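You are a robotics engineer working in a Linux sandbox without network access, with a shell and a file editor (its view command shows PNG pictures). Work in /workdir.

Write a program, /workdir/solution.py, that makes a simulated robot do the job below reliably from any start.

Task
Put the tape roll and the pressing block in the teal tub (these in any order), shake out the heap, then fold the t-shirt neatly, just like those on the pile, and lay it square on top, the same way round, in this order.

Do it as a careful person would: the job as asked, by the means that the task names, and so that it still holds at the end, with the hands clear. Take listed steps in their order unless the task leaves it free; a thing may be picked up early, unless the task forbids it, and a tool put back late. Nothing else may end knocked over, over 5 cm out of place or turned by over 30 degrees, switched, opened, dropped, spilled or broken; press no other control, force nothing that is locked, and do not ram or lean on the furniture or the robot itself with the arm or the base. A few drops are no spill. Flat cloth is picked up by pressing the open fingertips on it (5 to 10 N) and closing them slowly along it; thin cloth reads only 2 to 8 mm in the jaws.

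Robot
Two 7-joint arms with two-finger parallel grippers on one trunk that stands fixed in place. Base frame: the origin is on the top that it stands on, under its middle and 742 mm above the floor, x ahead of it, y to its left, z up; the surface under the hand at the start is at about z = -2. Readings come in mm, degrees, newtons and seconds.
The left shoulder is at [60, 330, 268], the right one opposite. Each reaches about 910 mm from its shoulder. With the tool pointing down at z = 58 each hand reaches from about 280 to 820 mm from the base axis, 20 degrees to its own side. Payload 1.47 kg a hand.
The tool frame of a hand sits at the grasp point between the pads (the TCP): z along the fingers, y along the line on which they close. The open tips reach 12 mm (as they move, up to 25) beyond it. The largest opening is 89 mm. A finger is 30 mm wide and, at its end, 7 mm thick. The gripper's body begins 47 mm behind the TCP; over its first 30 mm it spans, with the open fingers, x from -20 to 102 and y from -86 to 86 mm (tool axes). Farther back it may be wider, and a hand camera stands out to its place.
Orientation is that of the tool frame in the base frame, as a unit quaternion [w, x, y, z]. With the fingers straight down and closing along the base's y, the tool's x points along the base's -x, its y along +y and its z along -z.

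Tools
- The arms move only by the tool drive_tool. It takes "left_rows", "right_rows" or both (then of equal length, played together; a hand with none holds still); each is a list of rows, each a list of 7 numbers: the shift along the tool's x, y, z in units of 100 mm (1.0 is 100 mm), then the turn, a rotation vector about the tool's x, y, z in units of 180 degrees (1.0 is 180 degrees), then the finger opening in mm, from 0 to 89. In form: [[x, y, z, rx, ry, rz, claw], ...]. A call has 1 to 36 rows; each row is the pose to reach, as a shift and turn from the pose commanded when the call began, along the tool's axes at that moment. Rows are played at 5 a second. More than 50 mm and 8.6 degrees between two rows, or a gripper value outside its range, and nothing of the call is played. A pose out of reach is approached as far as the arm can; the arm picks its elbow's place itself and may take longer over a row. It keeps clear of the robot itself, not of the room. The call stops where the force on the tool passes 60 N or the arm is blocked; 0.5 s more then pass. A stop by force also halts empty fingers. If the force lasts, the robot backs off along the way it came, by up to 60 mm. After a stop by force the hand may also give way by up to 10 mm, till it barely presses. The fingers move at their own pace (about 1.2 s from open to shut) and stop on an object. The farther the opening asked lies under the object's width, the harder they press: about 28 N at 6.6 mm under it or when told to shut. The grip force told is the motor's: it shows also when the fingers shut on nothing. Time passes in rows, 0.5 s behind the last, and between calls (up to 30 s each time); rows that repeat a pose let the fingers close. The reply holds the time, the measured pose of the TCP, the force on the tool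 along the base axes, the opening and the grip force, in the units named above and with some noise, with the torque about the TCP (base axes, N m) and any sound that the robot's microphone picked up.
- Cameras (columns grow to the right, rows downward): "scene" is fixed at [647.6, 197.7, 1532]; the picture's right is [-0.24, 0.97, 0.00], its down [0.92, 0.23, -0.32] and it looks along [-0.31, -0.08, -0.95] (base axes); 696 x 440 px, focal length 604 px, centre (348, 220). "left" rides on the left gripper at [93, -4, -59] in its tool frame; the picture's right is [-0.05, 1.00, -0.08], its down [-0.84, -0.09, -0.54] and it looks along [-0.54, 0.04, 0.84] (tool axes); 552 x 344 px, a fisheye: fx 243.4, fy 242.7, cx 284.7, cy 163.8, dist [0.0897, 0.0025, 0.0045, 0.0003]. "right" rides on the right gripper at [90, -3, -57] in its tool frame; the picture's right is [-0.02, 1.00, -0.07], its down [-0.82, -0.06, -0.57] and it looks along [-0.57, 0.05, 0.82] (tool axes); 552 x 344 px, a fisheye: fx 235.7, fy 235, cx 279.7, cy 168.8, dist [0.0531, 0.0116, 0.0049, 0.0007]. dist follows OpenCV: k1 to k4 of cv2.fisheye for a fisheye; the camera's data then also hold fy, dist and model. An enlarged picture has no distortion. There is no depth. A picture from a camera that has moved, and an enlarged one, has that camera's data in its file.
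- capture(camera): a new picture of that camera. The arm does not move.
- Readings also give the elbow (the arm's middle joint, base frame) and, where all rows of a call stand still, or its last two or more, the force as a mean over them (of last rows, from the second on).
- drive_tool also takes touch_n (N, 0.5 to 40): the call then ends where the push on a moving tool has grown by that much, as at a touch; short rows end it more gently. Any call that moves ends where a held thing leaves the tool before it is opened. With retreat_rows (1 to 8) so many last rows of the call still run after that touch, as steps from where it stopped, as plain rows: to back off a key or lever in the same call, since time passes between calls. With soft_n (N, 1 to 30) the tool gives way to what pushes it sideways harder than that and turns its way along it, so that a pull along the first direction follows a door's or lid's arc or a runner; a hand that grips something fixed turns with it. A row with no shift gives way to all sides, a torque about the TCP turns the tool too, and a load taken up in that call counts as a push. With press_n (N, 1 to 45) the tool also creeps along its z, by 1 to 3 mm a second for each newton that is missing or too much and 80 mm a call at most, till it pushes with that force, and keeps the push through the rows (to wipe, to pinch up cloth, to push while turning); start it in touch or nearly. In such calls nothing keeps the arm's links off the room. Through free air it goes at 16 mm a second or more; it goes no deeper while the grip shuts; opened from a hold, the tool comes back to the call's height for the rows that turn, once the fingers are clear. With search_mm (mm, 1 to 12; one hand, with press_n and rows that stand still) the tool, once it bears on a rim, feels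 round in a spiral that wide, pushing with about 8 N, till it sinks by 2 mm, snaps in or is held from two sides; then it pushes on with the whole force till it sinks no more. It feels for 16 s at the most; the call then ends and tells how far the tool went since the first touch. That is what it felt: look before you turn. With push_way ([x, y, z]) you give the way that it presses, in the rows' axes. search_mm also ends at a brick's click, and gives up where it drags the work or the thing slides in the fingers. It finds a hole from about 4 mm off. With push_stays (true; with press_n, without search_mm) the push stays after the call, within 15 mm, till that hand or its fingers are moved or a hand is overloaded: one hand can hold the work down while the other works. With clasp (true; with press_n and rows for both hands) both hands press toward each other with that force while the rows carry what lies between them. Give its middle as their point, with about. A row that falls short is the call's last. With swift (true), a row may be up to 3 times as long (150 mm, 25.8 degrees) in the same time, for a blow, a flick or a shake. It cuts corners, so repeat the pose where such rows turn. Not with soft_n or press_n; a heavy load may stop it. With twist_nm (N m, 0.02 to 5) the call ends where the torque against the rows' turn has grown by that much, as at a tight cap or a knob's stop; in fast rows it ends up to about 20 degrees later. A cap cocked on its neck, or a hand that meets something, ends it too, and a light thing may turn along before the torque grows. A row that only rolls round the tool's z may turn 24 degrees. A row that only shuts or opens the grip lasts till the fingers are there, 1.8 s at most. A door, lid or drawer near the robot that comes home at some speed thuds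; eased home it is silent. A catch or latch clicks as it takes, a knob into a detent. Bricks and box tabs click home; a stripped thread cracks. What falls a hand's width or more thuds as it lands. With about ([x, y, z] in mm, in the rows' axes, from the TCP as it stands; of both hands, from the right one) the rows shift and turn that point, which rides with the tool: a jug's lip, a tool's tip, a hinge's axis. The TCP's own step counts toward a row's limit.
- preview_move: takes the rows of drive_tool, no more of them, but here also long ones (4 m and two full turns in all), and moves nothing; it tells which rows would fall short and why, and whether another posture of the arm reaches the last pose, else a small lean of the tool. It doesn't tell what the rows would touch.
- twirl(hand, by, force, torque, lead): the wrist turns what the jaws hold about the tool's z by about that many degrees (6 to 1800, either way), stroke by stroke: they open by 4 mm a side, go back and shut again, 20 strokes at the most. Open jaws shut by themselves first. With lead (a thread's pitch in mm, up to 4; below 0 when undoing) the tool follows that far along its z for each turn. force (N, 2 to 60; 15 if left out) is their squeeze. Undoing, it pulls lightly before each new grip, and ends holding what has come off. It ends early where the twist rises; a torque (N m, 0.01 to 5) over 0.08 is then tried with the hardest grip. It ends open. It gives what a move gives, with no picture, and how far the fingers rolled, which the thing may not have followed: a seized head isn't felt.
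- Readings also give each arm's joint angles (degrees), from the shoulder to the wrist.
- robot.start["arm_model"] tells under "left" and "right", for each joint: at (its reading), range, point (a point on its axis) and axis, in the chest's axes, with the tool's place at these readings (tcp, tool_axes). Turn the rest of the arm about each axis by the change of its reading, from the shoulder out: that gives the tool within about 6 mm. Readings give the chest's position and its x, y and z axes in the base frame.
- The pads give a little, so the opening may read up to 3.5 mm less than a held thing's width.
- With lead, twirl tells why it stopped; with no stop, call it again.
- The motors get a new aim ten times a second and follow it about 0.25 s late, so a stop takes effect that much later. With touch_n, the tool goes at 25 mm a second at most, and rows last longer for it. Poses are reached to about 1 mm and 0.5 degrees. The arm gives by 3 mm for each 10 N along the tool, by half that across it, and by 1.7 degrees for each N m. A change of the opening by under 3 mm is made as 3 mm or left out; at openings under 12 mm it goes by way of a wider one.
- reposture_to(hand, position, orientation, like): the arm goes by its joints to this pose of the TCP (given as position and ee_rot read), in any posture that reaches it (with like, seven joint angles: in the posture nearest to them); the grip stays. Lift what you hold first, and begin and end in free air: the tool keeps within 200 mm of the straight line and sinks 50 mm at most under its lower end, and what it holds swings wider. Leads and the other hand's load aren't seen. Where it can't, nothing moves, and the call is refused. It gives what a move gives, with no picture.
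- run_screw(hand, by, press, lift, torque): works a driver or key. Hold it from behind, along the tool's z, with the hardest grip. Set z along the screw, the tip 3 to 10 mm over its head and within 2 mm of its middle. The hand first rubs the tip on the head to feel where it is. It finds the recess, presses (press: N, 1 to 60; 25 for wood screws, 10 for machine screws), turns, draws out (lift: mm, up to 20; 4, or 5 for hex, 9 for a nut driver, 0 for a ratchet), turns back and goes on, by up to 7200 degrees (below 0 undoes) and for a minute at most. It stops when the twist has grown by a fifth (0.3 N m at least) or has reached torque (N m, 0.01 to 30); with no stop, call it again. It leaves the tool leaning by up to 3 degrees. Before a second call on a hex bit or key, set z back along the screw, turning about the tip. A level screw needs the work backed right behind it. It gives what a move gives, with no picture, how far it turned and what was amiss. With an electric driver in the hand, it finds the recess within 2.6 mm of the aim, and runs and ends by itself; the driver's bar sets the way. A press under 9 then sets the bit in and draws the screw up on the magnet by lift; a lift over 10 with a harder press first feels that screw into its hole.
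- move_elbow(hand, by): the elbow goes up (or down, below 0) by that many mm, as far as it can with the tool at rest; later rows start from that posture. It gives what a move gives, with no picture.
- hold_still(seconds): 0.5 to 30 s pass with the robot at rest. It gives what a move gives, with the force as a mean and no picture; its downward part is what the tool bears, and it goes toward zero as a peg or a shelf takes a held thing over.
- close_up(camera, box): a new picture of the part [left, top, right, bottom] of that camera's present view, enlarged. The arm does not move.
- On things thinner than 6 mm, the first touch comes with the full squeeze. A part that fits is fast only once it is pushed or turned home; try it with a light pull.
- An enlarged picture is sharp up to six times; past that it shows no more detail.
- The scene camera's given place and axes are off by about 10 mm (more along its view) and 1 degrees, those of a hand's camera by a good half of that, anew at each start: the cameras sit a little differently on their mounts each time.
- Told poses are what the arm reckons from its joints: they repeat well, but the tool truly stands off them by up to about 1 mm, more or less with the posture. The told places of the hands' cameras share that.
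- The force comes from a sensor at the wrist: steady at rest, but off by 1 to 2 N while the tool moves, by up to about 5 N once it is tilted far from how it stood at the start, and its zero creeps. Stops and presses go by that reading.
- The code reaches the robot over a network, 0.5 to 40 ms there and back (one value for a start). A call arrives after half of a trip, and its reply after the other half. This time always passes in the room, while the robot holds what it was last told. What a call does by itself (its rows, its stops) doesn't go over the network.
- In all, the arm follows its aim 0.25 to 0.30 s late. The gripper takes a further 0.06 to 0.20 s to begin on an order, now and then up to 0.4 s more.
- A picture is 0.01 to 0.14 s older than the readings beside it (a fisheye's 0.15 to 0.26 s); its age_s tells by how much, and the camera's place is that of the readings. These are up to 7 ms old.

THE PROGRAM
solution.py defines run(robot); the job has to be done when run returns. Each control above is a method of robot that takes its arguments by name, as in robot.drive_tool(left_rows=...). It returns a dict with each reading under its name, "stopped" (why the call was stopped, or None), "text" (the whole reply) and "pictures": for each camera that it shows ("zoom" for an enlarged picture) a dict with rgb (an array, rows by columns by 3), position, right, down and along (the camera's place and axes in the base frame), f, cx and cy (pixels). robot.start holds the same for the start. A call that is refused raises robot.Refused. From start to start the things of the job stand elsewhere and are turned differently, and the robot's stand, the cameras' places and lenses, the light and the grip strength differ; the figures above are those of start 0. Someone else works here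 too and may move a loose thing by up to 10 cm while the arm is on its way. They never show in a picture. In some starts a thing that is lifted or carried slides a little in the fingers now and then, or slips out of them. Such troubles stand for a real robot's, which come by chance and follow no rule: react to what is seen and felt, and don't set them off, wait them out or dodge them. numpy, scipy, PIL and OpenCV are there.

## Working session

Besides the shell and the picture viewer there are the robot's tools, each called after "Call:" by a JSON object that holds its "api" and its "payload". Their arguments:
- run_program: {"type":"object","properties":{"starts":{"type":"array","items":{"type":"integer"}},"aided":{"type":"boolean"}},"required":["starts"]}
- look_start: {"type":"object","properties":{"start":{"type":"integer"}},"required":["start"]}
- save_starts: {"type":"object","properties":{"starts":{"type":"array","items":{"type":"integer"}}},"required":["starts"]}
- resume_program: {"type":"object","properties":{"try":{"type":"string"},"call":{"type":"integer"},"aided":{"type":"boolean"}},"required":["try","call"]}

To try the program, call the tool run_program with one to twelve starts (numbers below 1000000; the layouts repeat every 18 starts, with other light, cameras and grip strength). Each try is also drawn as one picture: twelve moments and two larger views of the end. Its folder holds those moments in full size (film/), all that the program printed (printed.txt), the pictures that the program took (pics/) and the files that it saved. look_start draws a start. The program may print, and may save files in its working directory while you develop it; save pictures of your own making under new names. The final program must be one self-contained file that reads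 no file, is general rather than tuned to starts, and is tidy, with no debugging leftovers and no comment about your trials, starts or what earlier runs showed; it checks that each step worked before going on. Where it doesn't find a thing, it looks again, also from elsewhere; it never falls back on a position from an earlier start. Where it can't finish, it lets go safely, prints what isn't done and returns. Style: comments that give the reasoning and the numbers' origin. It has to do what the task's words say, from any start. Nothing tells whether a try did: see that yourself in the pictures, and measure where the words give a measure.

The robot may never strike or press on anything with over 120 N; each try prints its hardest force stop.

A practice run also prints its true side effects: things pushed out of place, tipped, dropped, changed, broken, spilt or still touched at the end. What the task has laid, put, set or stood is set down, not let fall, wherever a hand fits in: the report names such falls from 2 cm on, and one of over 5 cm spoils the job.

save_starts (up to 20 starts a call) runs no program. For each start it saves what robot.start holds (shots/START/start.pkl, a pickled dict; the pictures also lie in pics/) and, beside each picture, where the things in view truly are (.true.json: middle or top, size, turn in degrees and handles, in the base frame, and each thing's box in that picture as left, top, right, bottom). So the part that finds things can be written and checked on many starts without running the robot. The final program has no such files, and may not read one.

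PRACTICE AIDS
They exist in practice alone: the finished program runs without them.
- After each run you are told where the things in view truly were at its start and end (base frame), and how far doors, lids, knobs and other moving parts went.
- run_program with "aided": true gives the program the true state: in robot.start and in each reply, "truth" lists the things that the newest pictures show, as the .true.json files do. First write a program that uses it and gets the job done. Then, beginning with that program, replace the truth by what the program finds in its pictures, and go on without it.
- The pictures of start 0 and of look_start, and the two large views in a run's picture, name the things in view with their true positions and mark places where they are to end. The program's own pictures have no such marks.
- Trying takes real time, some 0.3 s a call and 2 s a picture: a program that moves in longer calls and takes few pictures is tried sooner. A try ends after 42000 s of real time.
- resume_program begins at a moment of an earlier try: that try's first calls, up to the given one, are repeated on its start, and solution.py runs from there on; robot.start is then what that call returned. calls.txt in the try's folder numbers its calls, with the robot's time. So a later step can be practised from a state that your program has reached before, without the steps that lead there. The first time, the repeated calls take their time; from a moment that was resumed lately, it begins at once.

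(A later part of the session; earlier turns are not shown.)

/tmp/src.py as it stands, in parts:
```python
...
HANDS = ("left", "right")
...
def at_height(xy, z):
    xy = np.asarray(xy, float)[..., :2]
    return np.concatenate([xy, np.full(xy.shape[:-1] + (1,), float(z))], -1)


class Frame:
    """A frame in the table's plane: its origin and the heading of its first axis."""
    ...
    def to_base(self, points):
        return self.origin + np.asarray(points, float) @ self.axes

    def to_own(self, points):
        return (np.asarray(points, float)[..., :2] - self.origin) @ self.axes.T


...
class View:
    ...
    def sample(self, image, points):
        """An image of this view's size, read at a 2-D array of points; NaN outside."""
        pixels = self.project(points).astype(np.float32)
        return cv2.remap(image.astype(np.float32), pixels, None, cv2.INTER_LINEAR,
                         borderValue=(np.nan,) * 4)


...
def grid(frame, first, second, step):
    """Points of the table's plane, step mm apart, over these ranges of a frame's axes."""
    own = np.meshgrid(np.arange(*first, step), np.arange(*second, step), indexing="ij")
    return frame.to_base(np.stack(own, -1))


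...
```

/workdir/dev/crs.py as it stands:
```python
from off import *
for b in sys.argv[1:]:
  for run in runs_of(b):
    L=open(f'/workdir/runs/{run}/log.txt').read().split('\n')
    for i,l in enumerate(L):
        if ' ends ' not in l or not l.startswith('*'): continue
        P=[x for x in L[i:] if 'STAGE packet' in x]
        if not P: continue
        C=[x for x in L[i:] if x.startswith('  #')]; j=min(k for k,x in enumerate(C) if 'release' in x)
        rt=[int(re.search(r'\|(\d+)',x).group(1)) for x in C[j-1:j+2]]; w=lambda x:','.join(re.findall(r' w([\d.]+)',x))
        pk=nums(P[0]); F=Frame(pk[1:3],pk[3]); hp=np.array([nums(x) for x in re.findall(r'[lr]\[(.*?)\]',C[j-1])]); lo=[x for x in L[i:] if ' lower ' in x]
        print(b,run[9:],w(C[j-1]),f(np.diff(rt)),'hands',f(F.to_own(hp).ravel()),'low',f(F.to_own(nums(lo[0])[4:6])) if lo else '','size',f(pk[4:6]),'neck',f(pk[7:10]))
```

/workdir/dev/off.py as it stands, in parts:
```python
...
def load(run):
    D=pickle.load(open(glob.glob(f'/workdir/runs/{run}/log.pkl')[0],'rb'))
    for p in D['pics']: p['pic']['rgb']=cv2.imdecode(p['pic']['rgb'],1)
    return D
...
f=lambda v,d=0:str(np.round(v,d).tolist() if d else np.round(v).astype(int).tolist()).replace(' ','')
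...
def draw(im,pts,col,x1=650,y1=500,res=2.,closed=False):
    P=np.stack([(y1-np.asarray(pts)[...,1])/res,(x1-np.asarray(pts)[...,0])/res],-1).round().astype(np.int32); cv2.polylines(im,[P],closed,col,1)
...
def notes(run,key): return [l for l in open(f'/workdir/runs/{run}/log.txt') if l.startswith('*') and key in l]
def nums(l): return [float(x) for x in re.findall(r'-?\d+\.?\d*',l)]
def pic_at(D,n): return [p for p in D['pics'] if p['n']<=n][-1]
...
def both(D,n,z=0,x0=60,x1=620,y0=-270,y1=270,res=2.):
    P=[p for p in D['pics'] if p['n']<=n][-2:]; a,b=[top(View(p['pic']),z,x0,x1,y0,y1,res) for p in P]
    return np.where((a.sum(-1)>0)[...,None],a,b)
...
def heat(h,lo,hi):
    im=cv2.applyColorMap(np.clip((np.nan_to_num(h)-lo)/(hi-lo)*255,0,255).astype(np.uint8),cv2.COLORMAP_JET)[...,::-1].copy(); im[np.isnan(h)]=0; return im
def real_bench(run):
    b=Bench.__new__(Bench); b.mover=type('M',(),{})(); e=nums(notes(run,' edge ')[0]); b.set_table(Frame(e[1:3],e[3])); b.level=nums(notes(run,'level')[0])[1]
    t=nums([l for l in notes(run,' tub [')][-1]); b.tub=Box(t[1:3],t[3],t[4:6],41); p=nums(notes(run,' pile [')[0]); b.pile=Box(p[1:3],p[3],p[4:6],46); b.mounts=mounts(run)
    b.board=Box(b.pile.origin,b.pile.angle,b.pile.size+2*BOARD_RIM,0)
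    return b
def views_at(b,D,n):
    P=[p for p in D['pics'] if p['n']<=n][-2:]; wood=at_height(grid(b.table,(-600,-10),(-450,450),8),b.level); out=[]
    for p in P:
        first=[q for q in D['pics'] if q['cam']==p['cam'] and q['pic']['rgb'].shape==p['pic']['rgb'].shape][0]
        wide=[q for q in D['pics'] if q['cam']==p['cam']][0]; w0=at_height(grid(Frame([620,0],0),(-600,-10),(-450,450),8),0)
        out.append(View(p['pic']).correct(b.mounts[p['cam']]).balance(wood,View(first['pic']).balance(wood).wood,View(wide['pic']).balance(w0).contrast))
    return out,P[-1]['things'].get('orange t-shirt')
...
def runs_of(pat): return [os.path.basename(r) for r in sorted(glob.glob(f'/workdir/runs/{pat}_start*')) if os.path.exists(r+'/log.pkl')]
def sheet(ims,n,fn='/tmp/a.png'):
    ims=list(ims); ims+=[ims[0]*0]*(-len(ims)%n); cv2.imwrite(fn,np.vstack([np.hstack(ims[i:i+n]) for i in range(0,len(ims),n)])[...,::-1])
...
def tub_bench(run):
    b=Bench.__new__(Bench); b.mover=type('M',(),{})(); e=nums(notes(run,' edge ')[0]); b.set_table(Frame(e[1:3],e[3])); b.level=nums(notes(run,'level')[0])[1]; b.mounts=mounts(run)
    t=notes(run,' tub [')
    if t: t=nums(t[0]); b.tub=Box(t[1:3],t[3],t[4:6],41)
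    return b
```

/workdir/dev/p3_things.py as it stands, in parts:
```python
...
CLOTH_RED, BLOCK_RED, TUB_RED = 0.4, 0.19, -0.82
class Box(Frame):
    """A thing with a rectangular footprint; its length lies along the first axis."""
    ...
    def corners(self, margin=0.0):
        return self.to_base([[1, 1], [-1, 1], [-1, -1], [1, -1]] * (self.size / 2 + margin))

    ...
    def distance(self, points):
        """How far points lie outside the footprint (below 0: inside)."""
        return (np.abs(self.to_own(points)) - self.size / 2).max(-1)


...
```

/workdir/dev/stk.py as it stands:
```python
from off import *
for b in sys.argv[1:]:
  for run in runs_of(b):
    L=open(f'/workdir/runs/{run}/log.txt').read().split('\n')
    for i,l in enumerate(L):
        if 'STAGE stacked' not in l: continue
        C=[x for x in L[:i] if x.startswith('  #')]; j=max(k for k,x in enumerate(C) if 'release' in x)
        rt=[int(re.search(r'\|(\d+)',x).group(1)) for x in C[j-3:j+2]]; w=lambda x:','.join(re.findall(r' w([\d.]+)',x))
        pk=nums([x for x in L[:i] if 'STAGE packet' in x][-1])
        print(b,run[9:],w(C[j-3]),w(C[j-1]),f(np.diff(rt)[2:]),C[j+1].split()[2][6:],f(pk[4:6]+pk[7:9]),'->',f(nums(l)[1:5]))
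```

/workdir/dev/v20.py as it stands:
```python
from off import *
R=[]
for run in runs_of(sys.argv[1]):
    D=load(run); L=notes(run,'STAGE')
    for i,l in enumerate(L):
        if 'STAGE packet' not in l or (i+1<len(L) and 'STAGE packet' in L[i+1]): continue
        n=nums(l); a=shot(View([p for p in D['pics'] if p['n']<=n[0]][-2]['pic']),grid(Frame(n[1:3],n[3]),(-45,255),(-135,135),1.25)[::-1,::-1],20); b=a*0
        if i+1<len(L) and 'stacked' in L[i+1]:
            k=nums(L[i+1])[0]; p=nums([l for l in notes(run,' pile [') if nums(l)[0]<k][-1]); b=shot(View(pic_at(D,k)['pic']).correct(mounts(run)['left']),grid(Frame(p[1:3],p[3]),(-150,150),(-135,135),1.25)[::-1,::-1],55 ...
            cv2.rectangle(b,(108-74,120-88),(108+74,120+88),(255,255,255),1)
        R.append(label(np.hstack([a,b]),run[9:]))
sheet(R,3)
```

Call:
{"api": "run_program", "payload": {"starts": [93,94,96,98,99,100,102,103,104,105,106,110], "aided": true}}

```text
start 93: the program ran to its end; ended at 495 s after 237 calls; force stops 0; side effects: none; picture: runs/021_start93/film.png
truly, at the start (base frame, mm): tape roll middle [518.0, -248.0, 1.0], turned -103.0 degrees; teal tub top [430.0, -391.0, -4.0], turned 94.0 degrees; pressing block middle [512.0, -47.0, 11.0], turned -175.0 degrees; orange t-shirt middle [332.0, -97.0, 26.0], its own corners (two of the hem, then the upper outer ends) [[322.0, -140.0, -7.0], [305.0, -89.0, -7.0], [329.0, 19.0, -7.0], [387.0, -140.0, -7.0]], the middle of its top edge [334.0, -67.0, 48.0], 18% lying open; folded orange t-shirt middle [397.0, 234.0, 30.0]; folded orange t-shirt middle [391.0, 228.0, 10.0]; shirt board middle [392.0, 228.0, -4.0], turned 90.0 degrees; shirt basket middle [216.0, 518.0, 17.0], turned -3.0 degrees
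truly, at the end (base frame, mm): tape roll middle [430.0, -363.0, 5.0], turned -102.0 degrees; teal tub top [430.0, -393.0, -4.0], turned 94.0 degrees; pressing block middle [434.0, -419.0, 15.0], turned -176.0 degrees; orange t-shirt middle [410.0, 237.0, 52.0], its own corners (two of the hem, then the upper outer ends) [[322.0, 185.0, 49.0], [303.0, 270.0, 50.0], [423.0, 290.0, 48.0], [426.0, 170.0, 48.0]], the middle of its top edge [305.0, 230.0, 55.0], 26% lying open; folded orange t-shirt middle [396.0, 235.0, 29.0]; folded orange t-shirt middle [391.0, 228.0, 9.0]; shirt board middle [392.0, 228.0, -4.0], turned 90.0 degrees
Done.

start 94: the program ran to its end; ended at 630 s after 282 calls; force stops 0; side effects: none; picture: runs/021_start94/film.png
truly, at the start (base frame, mm): tape roll middle [475.0, -214.0, 6.0], turned -74.0 degrees; teal tub top [393.0, -401.0, 0.0], turned 98.0 degrees; pressing block middle [485.0, -22.0, 14.0], turned 128.0 degrees; orange t-shirt middle [301.0, -42.0, 31.0], its own corners (two of the hem, then the upper outer ends) [[292.0, -85.0, -3.0], [275.0, -34.0, -2.0], [298.0, 74.0, -3.0], [357.0, -84.0, -3.0]], the middle of its top edge [303.0, -12.0, 53.0], 18% lying open; folded orange t-shirt middle [342.0, 267.0, 33.0]; folded orange t-shirt middle [340.0, 259.0, 13.0]; shirt board middle [340.0, 259.0, 0.0], turned 115.0 degrees; shirt basket middle [210.0, 569.0, 25.0], turned -6.0 degrees
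truly, at the end (base frame, mm): tape roll middle [390.0, -377.0, 10.0], turned -74.0 degrees; teal tub top [393.0, -404.0, 0.0], turned 98.0 degrees; pressing block middle [398.0, -435.0, 18.0], turned -172.0 degrees; orange t-shirt middle [357.0, 260.0, 56.0], its own corners (two of the hem, then the upper outer ends) [[288.0, 189.0, 58.0], [267.0, 264.0, 45.0], [360.0, 224.0, 59.0], [403.0, 178.0, 69.0]], the middle of its top edge [266.0, 230.0, 50.0], 26% lying open; folded orange t-shirt middle [342.0, 267.0, 32.0]; folded orange t-shirt middle [340.0, 259.0, 13.0]; shirt board middle [340.0, 259.0, 0.0], turned 115.0 degrees
Trying again at the tub: the grasp missed
Done.

start 96: the program ran to its end; ended at 932 s after 423 calls; force stops 0; side effects: child tee is still touched; picture: runs/021_start96/film.png
truly, at the start (base frame, mm): tape roll middle [455.0, -245.0, 10.0], turned -120.0 degrees; teal tub top [411.0, -389.0, 4.0], turned 86.0 degrees; pressing block middle [502.0, -133.0, 19.0], turned 0.0 degrees; orange t-shirt middle [389.0, -25.0, 27.0], its own corners (two of the hem, then the upper outer ends) [[481.0, -15.0, 9.0], [398.0, -18.0, 1.0], [291.0, 27.0, 1.0], [467.0, -46.0, 1.0]], the middle of its top edge [311.0, -44.0, 4.0], 22% lying open; folded orange t-shirt middle [454.0, 275.0, 37.0]; folded orange t-shirt middle [450.0, 267.0, 17.0]; shirt board middle [450.0, 268.0, 4.0], turned 103.0 degrees
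truly, at the end (base frame, mm): tape roll middle [414.0, -364.0, 14.0], turned -120.0 degrees; teal tub top [411.0, -393.0, 4.0], turned 86.0 degrees; pressing block middle [410.0, -425.0, 23.0], turned -4.0 degrees; orange t-shirt middle [566.0, 298.0, 177.0], its own corners (two of the hem, then the upper outer ends) [[555.0, 250.0, 247.0], [536.0, 352.0, 244.0], [554.0, 296.0, 188.0], [539.0, 282.0, 210.0]], the middle of its top edge [553.0, 311.0, 280.0], 10% lying open; folded orange t-shirt middle [454.0, 275.0, 37.0]; folded orange t-shirt middle [450.0, 267.0, 17.0]; shirt board middle [450.0, 268.0, 4.0], turned 103.0 degrees; shirt basket middle [219.0, 560.0, 29.0], turned -1.0 degrees
Trying again to open out the shirt: the pinch missed the cloth
Folding the shirt again: the collar does not lie flat
                            ^^^^^^^^^^^^^^^^^^^^^^^^^^^^^^^^^^
RuntimeError: dev time cap

start 98: the program ran to its end; ended at 950 s after 445 calls; force stops 0; side effects: shirt board was pushed out of place; shirt pile was pushed out of place; child tee is still touched; picture: runs/021_start98/film.png
truly, at the start (base frame, mm): tape roll middle [564.0, -183.0, 10.0], turned -78.0 degrees; teal tub top [494.0, -338.0, 4.0], turned 106.0 degrees; pressing block middle [534.0, -84.0, 19.0], turned -113.0 degrees; orange t-shirt middle [351.0, -20.0, 31.0], its own corners (two of the hem, then the upper outer ends) [[419.0, -11.0, 1.0], [354.0, -28.0, 1.0], [264.0, 25.0, 1.0], [405.0, -99.0, 1.0]], the middle of its top edge [251.0, -21.0, 5.0], 20% lying open; folded orange t-shirt middle [400.0, 282.0, 37.0]; folded orange t-shirt middle [397.0, 274.0, 18.0]; shirt board middle [397.0, 275.0, 4.0], turned 111.0 degrees; teal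 tub middle [494.0, -338.0, 21.0], turned 106.0 degrees
truly, at the end (base frame, mm): tape roll middle [486.0, -310.0, 15.0], turned -79.0 degrees; teal tub top [494.0, -340.0, 4.0], turned 106.0 degrees; pressing block middle [503.0, -369.0, 23.0], turned -163.0 degrees; orange t-shirt middle [357.0, -1.0, 12.0], its own corners (two of the hem, then the upper outer ends) [[557.0, -11.0, 13.0], [408.0, -6.0, 18.0], [190.0, 68.0, 34.0], [561.0, 47.0, 4.0]], the middle of its top edge [358.0, -28.0, 20.0], 37% lying open; folded orange t-shirt middle [391.0, 220.0, 17.0]; shirt board middle [392.0, 221.0, 4.0], turned 104.0 degrees; folded orange t-shirt middle [394.0, 228.0, 36.0]; teal tub middle [494.0, -340.0, 21.0], turned 106.0 degrees
Folding the shirt again: the collar is off the middle
Folding the shirt again: it reaches over the pile's edge
                            ^^^^^^^^^^^^^^^^^^^^^^^^^^^^^^^^^^
RuntimeError: dev time cap

start 99: the program ran to its end; ended at 535 s after 247 calls; force stops 0; side effects: none; picture: runs/021_start99/film.png
truly, at the start (base frame, mm): tape roll middle [445.0, -121.0, 6.0], turned -76.0 degrees; teal tub top [444.0, -317.0, 0.0], turned 119.0 degrees; pressing block middle [502.0, 6.0, 15.0], turned 92.0 degrees; orange t-shirt middle [298.0, -1.0, 28.0], its own corners (two of the hem, then the upper outer ends) [[278.0, 50.0, -2.0], [321.0, 2.0, -2.0], [303.0, -92.0, -3.0], [246.0, 91.0, -3.0]], the middle of its top edge [311.0, -64.0, 16.0], 17% lying open; folded orange t-shirt middle [294.0, 317.0, 34.0]; folded orange t-shirt middle [290.0, 309.0, 14.0]; shirt board middle [290.0, 310.0, 0.0], turned 102.0 degrees
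truly, at the end (base frame, mm): tape roll middle [434.0, -297.0, 11.0], turned -76.0 degrees; teal tub top [446.0, -320.0, 0.0], turned 119.0 degrees; pressing block middle [460.0, -345.0, 19.0], turned -152.0 degrees; orange t-shirt middle [308.0, 319.0, 55.0], its own corners (two of the hem, then the upper outer ends) [[220.0, 258.0, 56.0], [215.0, 328.0, 62.0], [293.0, 354.0, 52.0], [369.0, 264.0, 52.0]], the middle of its top edge [213.0, 293.0, 56.0], 26% lying open; folded orange t-shirt middle [294.0, 317.0, 33.0]
Done.

start 100: the program ran to its end; ended at 684 s after 337 calls; force stops 0; side effects: none; picture: runs/021_start100/film.png
truly, at the start (base frame, mm): tape roll middle [411.0, -258.0, 5.0], turned -112.0 degrees; teal tub top [315.0, -381.0, -1.0], turned 96.0 degrees; pressing block middle [405.0, -137.0, 13.0], turned 173.0 degrees; orange t-shirt middle [221.0, -76.0, 26.0], its own corners (two of the hem, then the upper outer ends) [[300.0, -79.0, -4.0], [227.0, -81.0, -4.0], [182.0, 27.0, -4.0], [268.0, -158.0, -4.0]], the middle of its top edge [140.0, -45.0, 0.0], 20% lying open; folded orange t-shirt middle [307.0, 203.0, 32.0]; folded orange t-shirt middle [299.0, 199.0, 12.0]; shirt board middle [300.0, 199.0, -1.0], turned 73.0 degrees; teal tub middle [315.0, -381.0, 15.0], turned 96.0 degrees
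truly, at the end (base frame, mm): tape roll middle [411.0, -258.0, 5.0], turned -112.0 degrees; teal tub top [315.0, -381.0, -1.0], turned 96.0 degrees; pressing block middle [412.0, -135.0, 13.0], turned 173.0 degrees; orange t-shirt middle [221.0, -76.0, 26.0], its own corners (two of the hem, then the upper outer ends) [[300.0, -79.0, -4.0], [227.0, -81.0, -4.0], [182.0, 27.0, -4.0], [268.0, -158.0, -4.0]], the middle of its top edge [140.0, -45.0, 0.0], 20% lying open; folded orange t-shirt middle [307.0, 203.0, 32.0]; folded orange t-shirt middle [299.0, 199.0, 12.0]; shirt board middle [300.0, 199.0, -1.0], turned 73.0 degrees
Trying again at the tub: the tub has been moved
Trying again at the tub: the tub has been moved
Trying again at the tub: the tub has been moved
Trying again at the tub: the tub has been moved
Trying again at the tub: the tub has been moved
Trying again at the tub: the tub has been moved
Trying again at the tub: the tub has been moved
Trying again at the tub: the tub has been moved
Trying again at the tub: the tub has been moved
Trying again at the tub: the tub has been moved
Trying again at the tub: the tub has been moved
Trying again at the tub: the tub has been moved
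Not done: tape roll and block into the tub; shirt shaken out, folded neatly and stacked (the tape and the block are not both in the tub)

start 102: the program ran to its end; ended at 589 s after 265 calls; force stops 0; side effects: none; picture: runs/021_start102/film.png
truly, at the start (base frame, mm): tape roll middle [551.0, -131.0, 7.0], turned -83.0 degrees; teal tub top [436.0, -331.0, 1.0], turned 99.0 degrees; pressing block middle [495.0, 33.0, 15.0], turned -58.0 degrees; orange t-shirt middle [333.0, -33.0, 30.0], its own corners (two of the hem, then the upper outer ends) [[313.0, 25.0, -2.0], [338.0, -15.0, -2.0], [336.0, -130.0, -2.0], [264.0, 34.0, -2.0]], the middle of its top edge [335.0, -82.0, 26.0], 18% lying open; folded orange t-shirt middle [345.0, 318.0, 34.0]; folded orange t-shirt middle [342.0, 310.0, 14.0]; shirt board middle [342.0, 311.0, 1.0], turned 114.0 degrees
truly, at the end (base frame, mm): tape roll middle [434.0, -303.0, 11.0], turned -84.0 degrees; teal tub top [436.0, -332.0, 1.0], turned 99.0 degrees; pressing block middle [442.0, -357.0, 18.0], turned 8.0 degrees; orange t-shirt middle [354.0, 328.0, 58.0], its own corners (two of the hem, then the upper outer ends) [[281.0, 245.0, 58.0], [254.0, 312.0, 60.0], [316.0, 379.0, 52.0], [376.0, 286.0, 54.0]], the middle of its top edge [261.0, 276.0, 57.0], 26% lying open; folded orange t-shirt middle [344.0, 318.0, 33.0]
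Done.

start 103: the program ran to its end; ended at 1102 s after 497 calls; force stops 0; side effects: child tee is still touched; picture: runs/021_start103/film.png
truly, at the start (base frame, mm): tape roll middle [529.0, -162.0, 7.0], turned -61.0 degrees; teal tub top [477.0, -357.0, 2.0], turned 95.0 degrees; pressing block middle [517.0, -60.0, 14.0], turned 66.0 degrees; orange t-shirt middle [345.0, -19.0, 27.0], its own corners (two of the hem, then the upper outer ends) [[339.0, -63.0, -1.0], [311.0, -16.0, -1.0], [329.0, 98.0, -1.0], [417.0, -95.0, -1.0]], the middle of its top edge [350.0, 25.0, 31.0], 21% lying open; folded orange t-shirt middle [371.0, 348.0, 35.0]; folded orange t-shirt middle [367.0, 341.0, 15.0]; shirt board middle [367.0, 341.0, 1.0], turned 105.0 degrees; teal tub middle [477.0, -357.0, 19.0], turned 95.0 degrees
truly, at the end (base frame, mm): tape roll middle [470.0, -331.0, 11.0], turned -59.0 degrees; teal tub top [477.0, -361.0, 2.0], turned 95.0 degrees; pressing block middle [474.0, -392.0, 19.0], turned 5.0 degrees; orange t-shirt middle [345.0, 5.0, 15.0], its own corners (two of the hem, then the upper outer ends) [[543.0, 38.0, -2.0], [307.0, 95.0, -1.0], [323.0, -18.0, 4.0], [488.0, -73.0, 7.0]], the middle of its top edge [317.0, 23.0, -1.0], 29% lying open; folded orange t-shirt middle [366.0, 340.0, 15.0]; shirt board middle [367.0, 341.0, 1.0], turned 105.0 degrees; folded orange t-shirt middle [369.0, 348.0, 33.0]; teal tub middle [477.0, -361.0, 19.0], turned 95.0 degrees
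Trying again at the tub: the grasp missed
Folding the shirt again: it reaches over the pile's edge
Folding the shirt again: it reaches over the pile's edge
                            ^^^^^^^^^^^^^^^^^^^^^^^^^^^^^^^^^^
RuntimeError: dev time cap

start 104: the program ran to its end; ended at 622 s after 269 calls; force stops 0; side effects: none; picture: runs/021_start104/film.png
truly, at the start (base frame, mm): tape roll middle [422.0, -203.0, 5.0], turned -93.0 degrees; teal tub top [343.0, -346.0, 0.0], turned 91.0 degrees; pressing block middle [417.0, -55.0, 13.0], turned -103.0 degrees; orange t-shirt middle [251.0, -26.0, 26.0], its own corners (two of the hem, then the upper outer ends) [[175.0, -54.0, -3.0], [257.0, -62.0, -3.0], [223.0, -103.0, 49.0], [188.0, 38.0, -3.0]], the middle of its top edge [355.0, -58.0, -1.0], 20% lying open; folded orange t-shirt middle [312.0, 277.0, 34.0]; folded orange t-shirt middle [309.0, 269.0, 14.0]; shirt board middle [309.0, 270.0, 0.0], turned 105.0 degrees; teal tub middle [343.0, -346.0, 16.0], turned 91.0 degrees
truly, at the end (base frame, mm): tape roll middle [344.0, -323.0, 9.0], turned -98.0 degrees; teal tub top [343.0, -349.0, 0.0], turned 91.0 degrees; pressing block middle [341.0, -379.0, 17.0], turned -179.0 degrees; orange t-shirt middle [326.0, 280.0, 56.0], its own corners (two of the hem, then the upper outer ends) [[244.0, 208.0, 60.0], [239.0, 283.0, 47.0], [306.0, 306.0, 54.0], [345.0, 236.0, 54.0]], the middle of its top edge [222.0, 252.0, 48.0], 27% lying open; folded orange t-shirt middle [312.0, 277.0, 33.0]; folded orange t-shirt middle [308.0, 269.0, 14.0]; shirt board middle [309.0, 270.0, 0.0], turned 105.0 degrees
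Done.

start 105: the program ran to its end; ended at 826 s after 407 calls; force stops 0; side effects: child tee is still touched; picture: runs/021_start105/film.png
truly, at the start (base frame, mm): tape roll middle [504.0, -139.0, 3.0], turned -50.0 degrees; teal tub top [502.0, -270.0, -3.0], turned 101.0 degrees; pressing block middle [483.0, 65.0, 12.0], turned 32.0 degrees; orange t-shirt middle [311.0, 4.0, 25.0], its own corners (two of the hem, then the upper outer ends) [[389.0, 18.0, -6.0], [318.0, 1.0, -6.0], [250.0, 96.0, -6.0], [374.0, -66.0, -6.0]], the middle of its top edge [225.0, 17.0, -2.0], 20% lying open; folded orange t-shirt middle [296.0, 371.0, 30.0]; folded orange t-shirt middle [292.0, 364.0, 10.0]; shirt board middle [292.0, 364.0, -3.0], turned 104.0 degrees
truly, at the end (base frame, mm): tape roll middle [499.0, -242.0, 7.0], turned -50.0 degrees; teal tub top [502.0, -272.0, -3.0], turned 101.0 degrees; pressing block middle [516.0, -293.0, 16.0], turned 12.0 degrees; orange t-shirt middle [337.0, -24.0, 49.0], its own corners (two of the hem, then the upper outer ends) [[543.0, 57.0, -1.0], [341.0, 45.0, -1.0], [183.0, -33.0, 248.0], [513.0, 7.0, 8.0]], the middle of its top edge [289.0, -84.0, 36.0], 27% lying open; folded orange t-shirt middle [296.0, 371.0, 29.0]; folded orange t-shirt middle [292.0, 364.0, 10.0]; shirt board middle [292.0, 364.0, -3.0], turned 104.0 degrees
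Folding the shirt again: the collar does not lie flat
                            ^^^^^^^^^^^^^^^^^^^^^^^^^^^^^^^^^^
RuntimeError: dev time cap

start 106: the program ran to its end; ended at 570 s after 260 calls; force stops 0; side effects: none; picture: runs/021_start106/film.png
truly, at the start (base frame, mm): tape roll middle [452.0, -203.0, 5.0], turned -44.0 degrees; teal tub top [430.0, -329.0, -1.0], turned 77.0 degrees; pressing block middle [434.0, -58.0, 12.0], turned 36.0 degrees; orange t-shirt middle [272.0, -13.0, 30.0], its own corners (two of the hem, then the upper outer ends) [[267.0, -57.0, -3.0], [244.0, -8.0, -3.0], [255.0, 102.0, -4.0], [331.0, -49.0, -4.0]], the middle of its top edge [270.0, 17.0, 51.0], 19% lying open; folded orange t-shirt middle [274.0, 332.0, 33.0]; folded orange t-shirt middle [269.0, 325.0, 13.0]; shirt board middle [269.0, 326.0, -1.0], turned 91.0 degrees; teal tub middle [430.0, -329.0, 17.0], turned 77.0 degrees
truly, at the end (base frame, mm): tape roll middle [435.0, -306.0, 9.0], turned -45.0 degrees; teal tub top [429.0, -334.0, -1.0], turned 77.0 degrees; pressing block middle [423.0, -361.0, 17.0], turned -14.0 degrees; orange t-shirt middle [287.0, 331.0, 57.0], its own corners (two of the hem, then the upper outer ends) [[191.0, 282.0, 58.0], [189.0, 353.0, 47.0], [254.0, 313.0, 57.0], [304.0, 265.0, 56.0]], the middle of its top edge [182.0, 308.0, 60.0], 25% lying open; folded orange t-shirt middle [274.0, 332.0, 32.0]
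Done.

start 110: the program ran to its end; ended at 530 s after 243 calls; force stops 0; side effects: none; picture: runs/021_start110/film.png
truly, at the start (base frame, mm): tape roll middle [380.0, -198.0, 6.0], turned -97.0 degrees; teal tub top [392.0, -315.0, 0.0], turned 90.0 degrees; pressing block middle [413.0, 49.0, 14.0], turned 56.0 degrees; orange t-shirt middle [220.0, -13.0, 25.0], its own corners (two of the hem, then the upper outer ends) [[254.0, -2.0, -3.0], [238.0, 9.0, -3.0], [157.0, -71.0, -4.0], [291.0, -8.0, -4.0]], the middle of its top edge [204.0, -79.0, 0.0], 21% lying open; folded orange t-shirt middle [314.0, 351.0, 33.0]; folded orange t-shirt middle [310.0, 344.0, 13.0]; shirt board middle [310.0, 344.0, -1.0], turned 97.0 degrees
truly, at the end (base frame, mm): tape roll middle [393.0, -290.0, 10.0], turned -97.0 degrees; teal tub top [393.0, -320.0, 0.0], turned 90.0 degrees; pressing block middle [395.0, -353.0, 18.0], turned 0.0 degrees; orange t-shirt middle [326.0, 348.0, 54.0], its own corners (two of the hem, then the upper outer ends) [[240.0, 295.0, 53.0], [231.0, 373.0, 53.0], [320.0, 428.0, 51.0], [297.0, 333.0, 48.0]], the middle of its top edge [224.0, 332.0, 47.0], 27% lying open; folded orange t-shirt middle [314.0, 351.0, 32.0]
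Done.
```

```bash
cd /workdir/dev; python3 crs.py 021; python3 stk.py 021; python3 v20.py 021; grep "check tub" ../runs/021_start100/log.txt | head -3
```

```text
021 102 4.4,5.2 [64,3] hands [44,70,49,-71] low [7,-1] size [210,182] neck [-105,14,42]
021 103 6.0,4.1 [54,10] hands [48,76,52,-74] low [10,0] size [217,194] neck [-101,0,53]
021 103 7.1,3.6 [32,3] hands [52,75,41,-69] low [7,6] size [211,193] neck [-85,0,42]
021 104 6.0,4.8 [49,9] hands [45,73,58,-70] low [12,0] size [210,186] neck [-96,-3,59]
021 105 5.3,5.0 [34,12] hands [59,74,54,-75] low [16,1] size [216,188] neck [-103,-7,48]
021 106 4.8,3.5 [56,4] hands [58,70,40,-71] low [9,1] size [211,186] neck [-101,-19,54]
021 110 5.9,4.9 [53,2] hands [49,74,48,-78] low [8,-2] size [206,198] neck [-101,-2,44]
021 93 4.8,3.1 [53,3] hands [42,70,44,-78] low [3,-4] size [217,191] neck [-94,-6,60]
021 94 4.3,4.3 [51,22] hands [46,74,53,-72] low [9,0] size [222,194] neck [-110,-9,57]
021 96 5.0,5.3 [28,3] hands [43,72,42,-69] low [2,4] size [209,188] neck [-97,-3,28]
021 96 5.0,6.3 [41,9] hands [50,71,49,-71] low [10,1] size [208,184] neck [-104,20,51]
021 98 4.3,4.3 [55,3] hands [49,74,37,-67] low [2,7] size [209,182] neck [-73,32,38]
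021 98 4.8,4.1 [28,4] hands [51,73,62,-71] low [16,1] size [213,188] neck [-88,-1,44]
021 99 6.4,4.0 [54,6] hands [48,73,37,-70] low [3,2] size [205,189] neck [-108,-11,45]
021 102 7.2,6.4 6.8,6.0 [55,6] travel [210,182,-105,14] -> [12,-101,-7,60]
021 103 8.3,6.0 7.7,5.3 [93,24] travel [217,194,-101,0] -> [47,-127,6,50]
021 103 6.8,7.1 6.5,6.8 [51,4] travel [211,193,-85,0] -> [32,-125,3,56]
021 104 7.6,6.8 6.8,6.0 [44,3] travel [210,186,-96,-3] -> [6,-99,-6,55]
021 105 6.3,7.3 5.0,6.3 [50,5] travel [216,188,-103,-7] -> [8,-104,-2,25]
021 106 56.8,56.0 56.8,56.0 [10,5] travel [211,186,-101,-19] -> [7,-101,-17,63]
021 110 6.3,8.0 5.6,6.6 [87,3] travel [206,198,-101,-2] -> [13,-104,-14,53]
021 93 8.4,6.0 7.9,5.3 [95,6] travel [217,191,-94,-6] -> [14,-95,-4,62]
021 94 7.3,7.6 6.3,6.9 [43,5] travel [222,194,-110,-9] -> [19,-98,-1,50]
021 98 5.5,6.7 4.3,6.0 [39,2] travel [213,188,-88,-1] -> [39,-77,4,48]
021 99 7.9,6.8 7.7,6.4 [66,3] travel [205,189,-108,-11] -> [2,-103,-13,46]
* #43 check tub 594 2824
* #69 check tub 688 2822
* #95 check tub 759 2935
```

View /tmp/a.png

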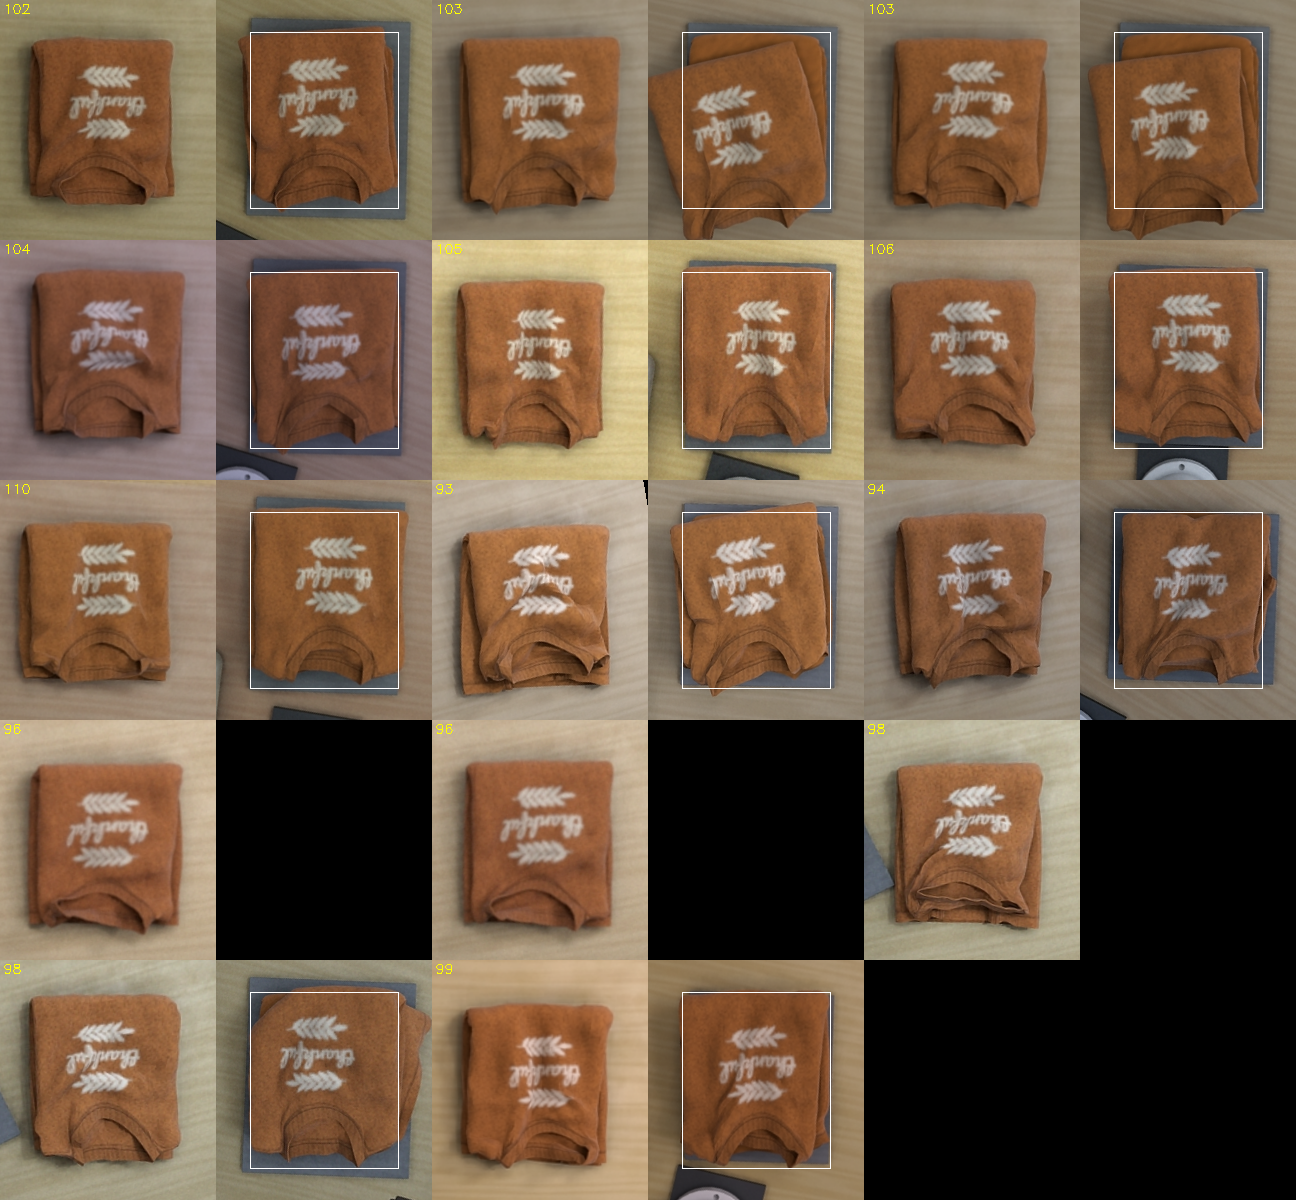

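```bash
cd /workdir/dev; cat > rel.py <<'E'
from off import *
for run in [r for b in sys.argv[1:] for r in runs_of(b)]:
    D=load(run); b=tub_bench(run); C=D['calls']
    for l in notes(run,'STAGE stacked'):
        n=nums(l); p=nums([x for x in notes(run,' pile [') if nums(x)[0]<n[0]][-1]); F=Frame(Frame(p[1:3],p[3]).to_base([-107,0]),p[3])
        J=[i for i,c in enumerate(C[:int(n[0])]) if 'release' in c[1] and i>n[0]-14]; o=[]
        for h in HANDS:
          for r in (C[J[0]-1][3],C[J[-1]][3]):
            R=Rotation.from_quat(np.roll(r[h+'_ee_rot'],-1)); z=R.apply([0,0,1]); t=np.array(r[h+'_position'])+24*z
            o.append(f([F.to_own(t)[0],t[2]-b.level,*np.degrees(F.axes@z[:2])]))
        t=pic_at(D,n[0])['things']['orange t-shirt']
        print(run[9:],*o,'=>',round(n[1]),f(F.to_own(t['own_corners'][:2]).ravel()))
E
python3 rel.py 021; python3 - <<'E'
from off import *
for run in runs_of('021'):
    D=load(run); last=None
    for p in D['pics']:
        t=p['things'].get('shirt board')
        if not t: continue
        c=np.array(t['centre'])
        if last is not None and np.linalg.norm(c-last[1])>2: print(run,last[0],p['n'],f(c-last[1]),[c[1][2] for c in D['calls'][last[0]:p['n']] if c[1][1]=='pinch'][:1])
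        last=(p['n'],c)
run='021_start100'; D=load(run); b=tub_bench(run); V,_=views_at(b,D,43); v=V[1]; im=v.rgb.copy(); im[v.red<TUB_RED]=(255,0,255); sheet([v.rgb,im],2)
E
```

```text
102 [52,61,-5,1] [5,110,-18,8] [52,60,0,0] [4,110,0,0] => 12 [17,-38,21,34]
103 [52,61,0,0] [6,110,-9,0] [52,60,0,0] [4,109,0,0] => 47 [-2,-28,-23,37]
103 [53,60,0,0] [6,110,-9,0] [54,61,0,0] [7,110,0,0] => 32 [-5,-36,-20,40]
104 [53,60,-10,3] [6,110,-19,8] [54,60,0,0] [6,110,0,0] => 6 [19,-45,35,28]
105 [52,60,-9,-2] [5,111,-18,-6] [52,62,0,0] [4,110,0,0] => 8 [29,-36,29,38]
106 [53,61,-12,-4] [28,110,-12,-4] [54,61,0,0] [27,111,0,0] => 7 [22,-44,24,27]
110 [56,60,-5,-1] [8,110,-15,-5] [56,61,0,0] [9,110,0,0] => 13 [26,-41,30,37]
93 [54,60,0,0] [8,111,-11,1] [54,58,0,0] [7,108,0,0] => 14 [29,-47,11,38]
94 [53,60,-5,4] [15,110,-13,12] [53,61,0,0] [15,110,0,0] => 19 [25,-43,40,33]
98 [52,60,0,0] [5,110,0,0] [52,61,0,0] [5,109,0,0] => 39 [20,-44,122,-114]
99 [56,59,-11,0] [9,110,-22,0] [57,59,0,0] [10,111,0,0] => 2 [19,-39,31,30]
021_start98 170 182 [-1,-30,0] ['fold_side']
021_start98 319 331 [-4,-24,0] ['fold_side']
```

View /tmp/a.png

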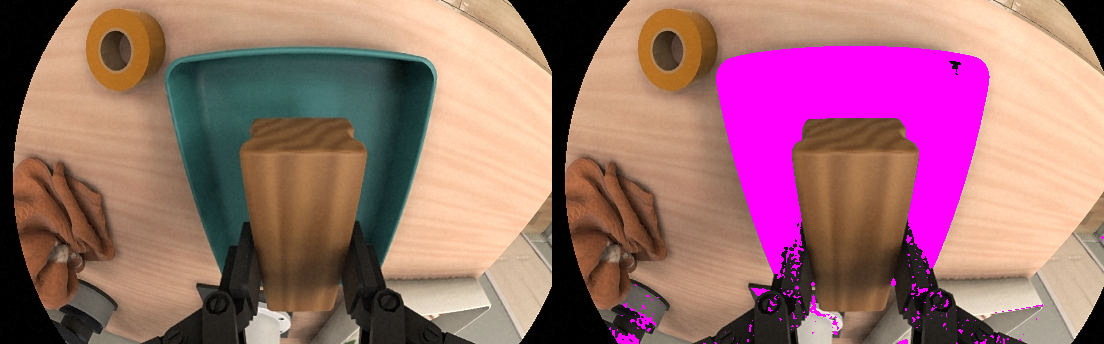

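```bash
cd /workdir/dev; cat > brd.py <<'E'
from off import *
ims=[]
for run,a in (('021_start98',170),('021_start98',319)):
    D=load(run); t=pic_at(D,a)['things']['shirt board']; B=Box(t['centre'],t['yaw'],t['size'][:2],0); b=real_bench(run); im=np.ascontiguousarray(both(D,a,5,60,620,-100,460,2.5))
    draw(im,B.corners(),(255,255,255),620,460,2.5,True); draw(im,b.board.corners(),(0,255,0),620,460,2.5,True)
    print(run,f(t['size']),[l.split('plan')[1].strip() for l in notes(run,' plan ') if a<=nums(l)[0]<a+5])
    for c in D['calls'][a:a+12]:
        if c[1][1]=='pinch':
            r=c[3]; o=[]
            for h in HANDS:
                R=Rotation.from_quat(np.roll(r[h+'_ee_rot'],-1)); w=r[h+'_gripper_width']/2+7; q=np.array(r[h+'_position'])+R.apply([[15,w,22],[-15,w,22],[-15,-w,22],[15,-w,22]]); draw(im,q,(0,255,255),620,460,2.5,True)
                o.append((round(B.distance(q).min()),round(q[:,2].min()-b.level),r[h+'_gripper_width']))
            print('  ',o)
    ims.append(im)
for run in runs_of('021')+runs_of('020'):
    if not notes(run,' pile ['): continue
    D=load(run); b=real_bench(run); n=nums(notes(run,' pile [')[0])[0]; V,_=views_at(b,D,n); t=pic_at(D,n)['things']['shirt board']; B=Box(t['centre'],t['yaw'],t['size'][:2],0)
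    own=b.pile.to_own(B.corners()); P=grid(b.pile,(-168,168),(-168,168),1.5); r=np.array([v.sample(v.red,at_height(P,b.level+8)) for v in V]); rim=(B.distance(P)<-2)&(B.distance(P)>-7)
    print(run[9:],f(own.max(0)-b.pile.size/2),f(-own.min(0)-b.pile.size/2),f(np.nanpercentile(np.fmin.reduce(r)[rim],[50,80])*100),end='| ')
    if len(ims)<10: ims.append(heat(np.fmin.reduce(r),-1,1)[::-1,::-1])
sheet(ims,5)
E
python3 brd.py
```

```text
021_start98 [236,276,8] ["19 {'left': 169, 'right': -191}"]
   [(70, 10, 36.0), (-8, 12, 35.5)]
   [(88, 4, 2.9), (19, 10, 2.4)]
021_start98 [236,276,8] ["19 {'left': 168, 'right': -192}"]
   [(79, 10, 35.5), (-11, 12, 35.5)]
   [(96, 4, 2.4), (14, 10, 2.9)]
102 [26,19] [40,29] [-34,-30]| 103 [16,11] [28,20] [-46,-27]| 104 [27,18] [41,26] [-55,-48]| 105 [20,12] [35,20] [-42,-13]| 106 [12,13] [26,22] [-57,-2]| 110 [23,13] [34,19] [-85,-65]| 93 [14,18] [30,27] [-34,-30]| 94 [11,27] [21,35] [-52,-38]| 96 [7,11] [20,19] [-36,85]| 98 [24,24] [37,32] [-26,-23]| 99 [7,8] [19,17] [-21,98]| 75 [15,16] [27,26] [-51,-42]| 76 [7,24] [22,33] [-21,-12]| 77 [24,12] [37,19] [-13,-11]| 79 [12,26] [26,33] [-34,-26]| 82 [25,14] [38,25] [-42,-22]| 83 [13,21] [26,29] [-57,-54]| 84 [24,19] [37,25] [-27,-24]| 86 [25,16] [37,24] [-29,-26]| 87 [21,12] [36,20] [-28,-15]| 88 [16,16] [28,24] [-44,-21]| 91 [11,8] [24,18] [-38,78]| 92 [23,14] [41,26] [-41,-12]| 
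```

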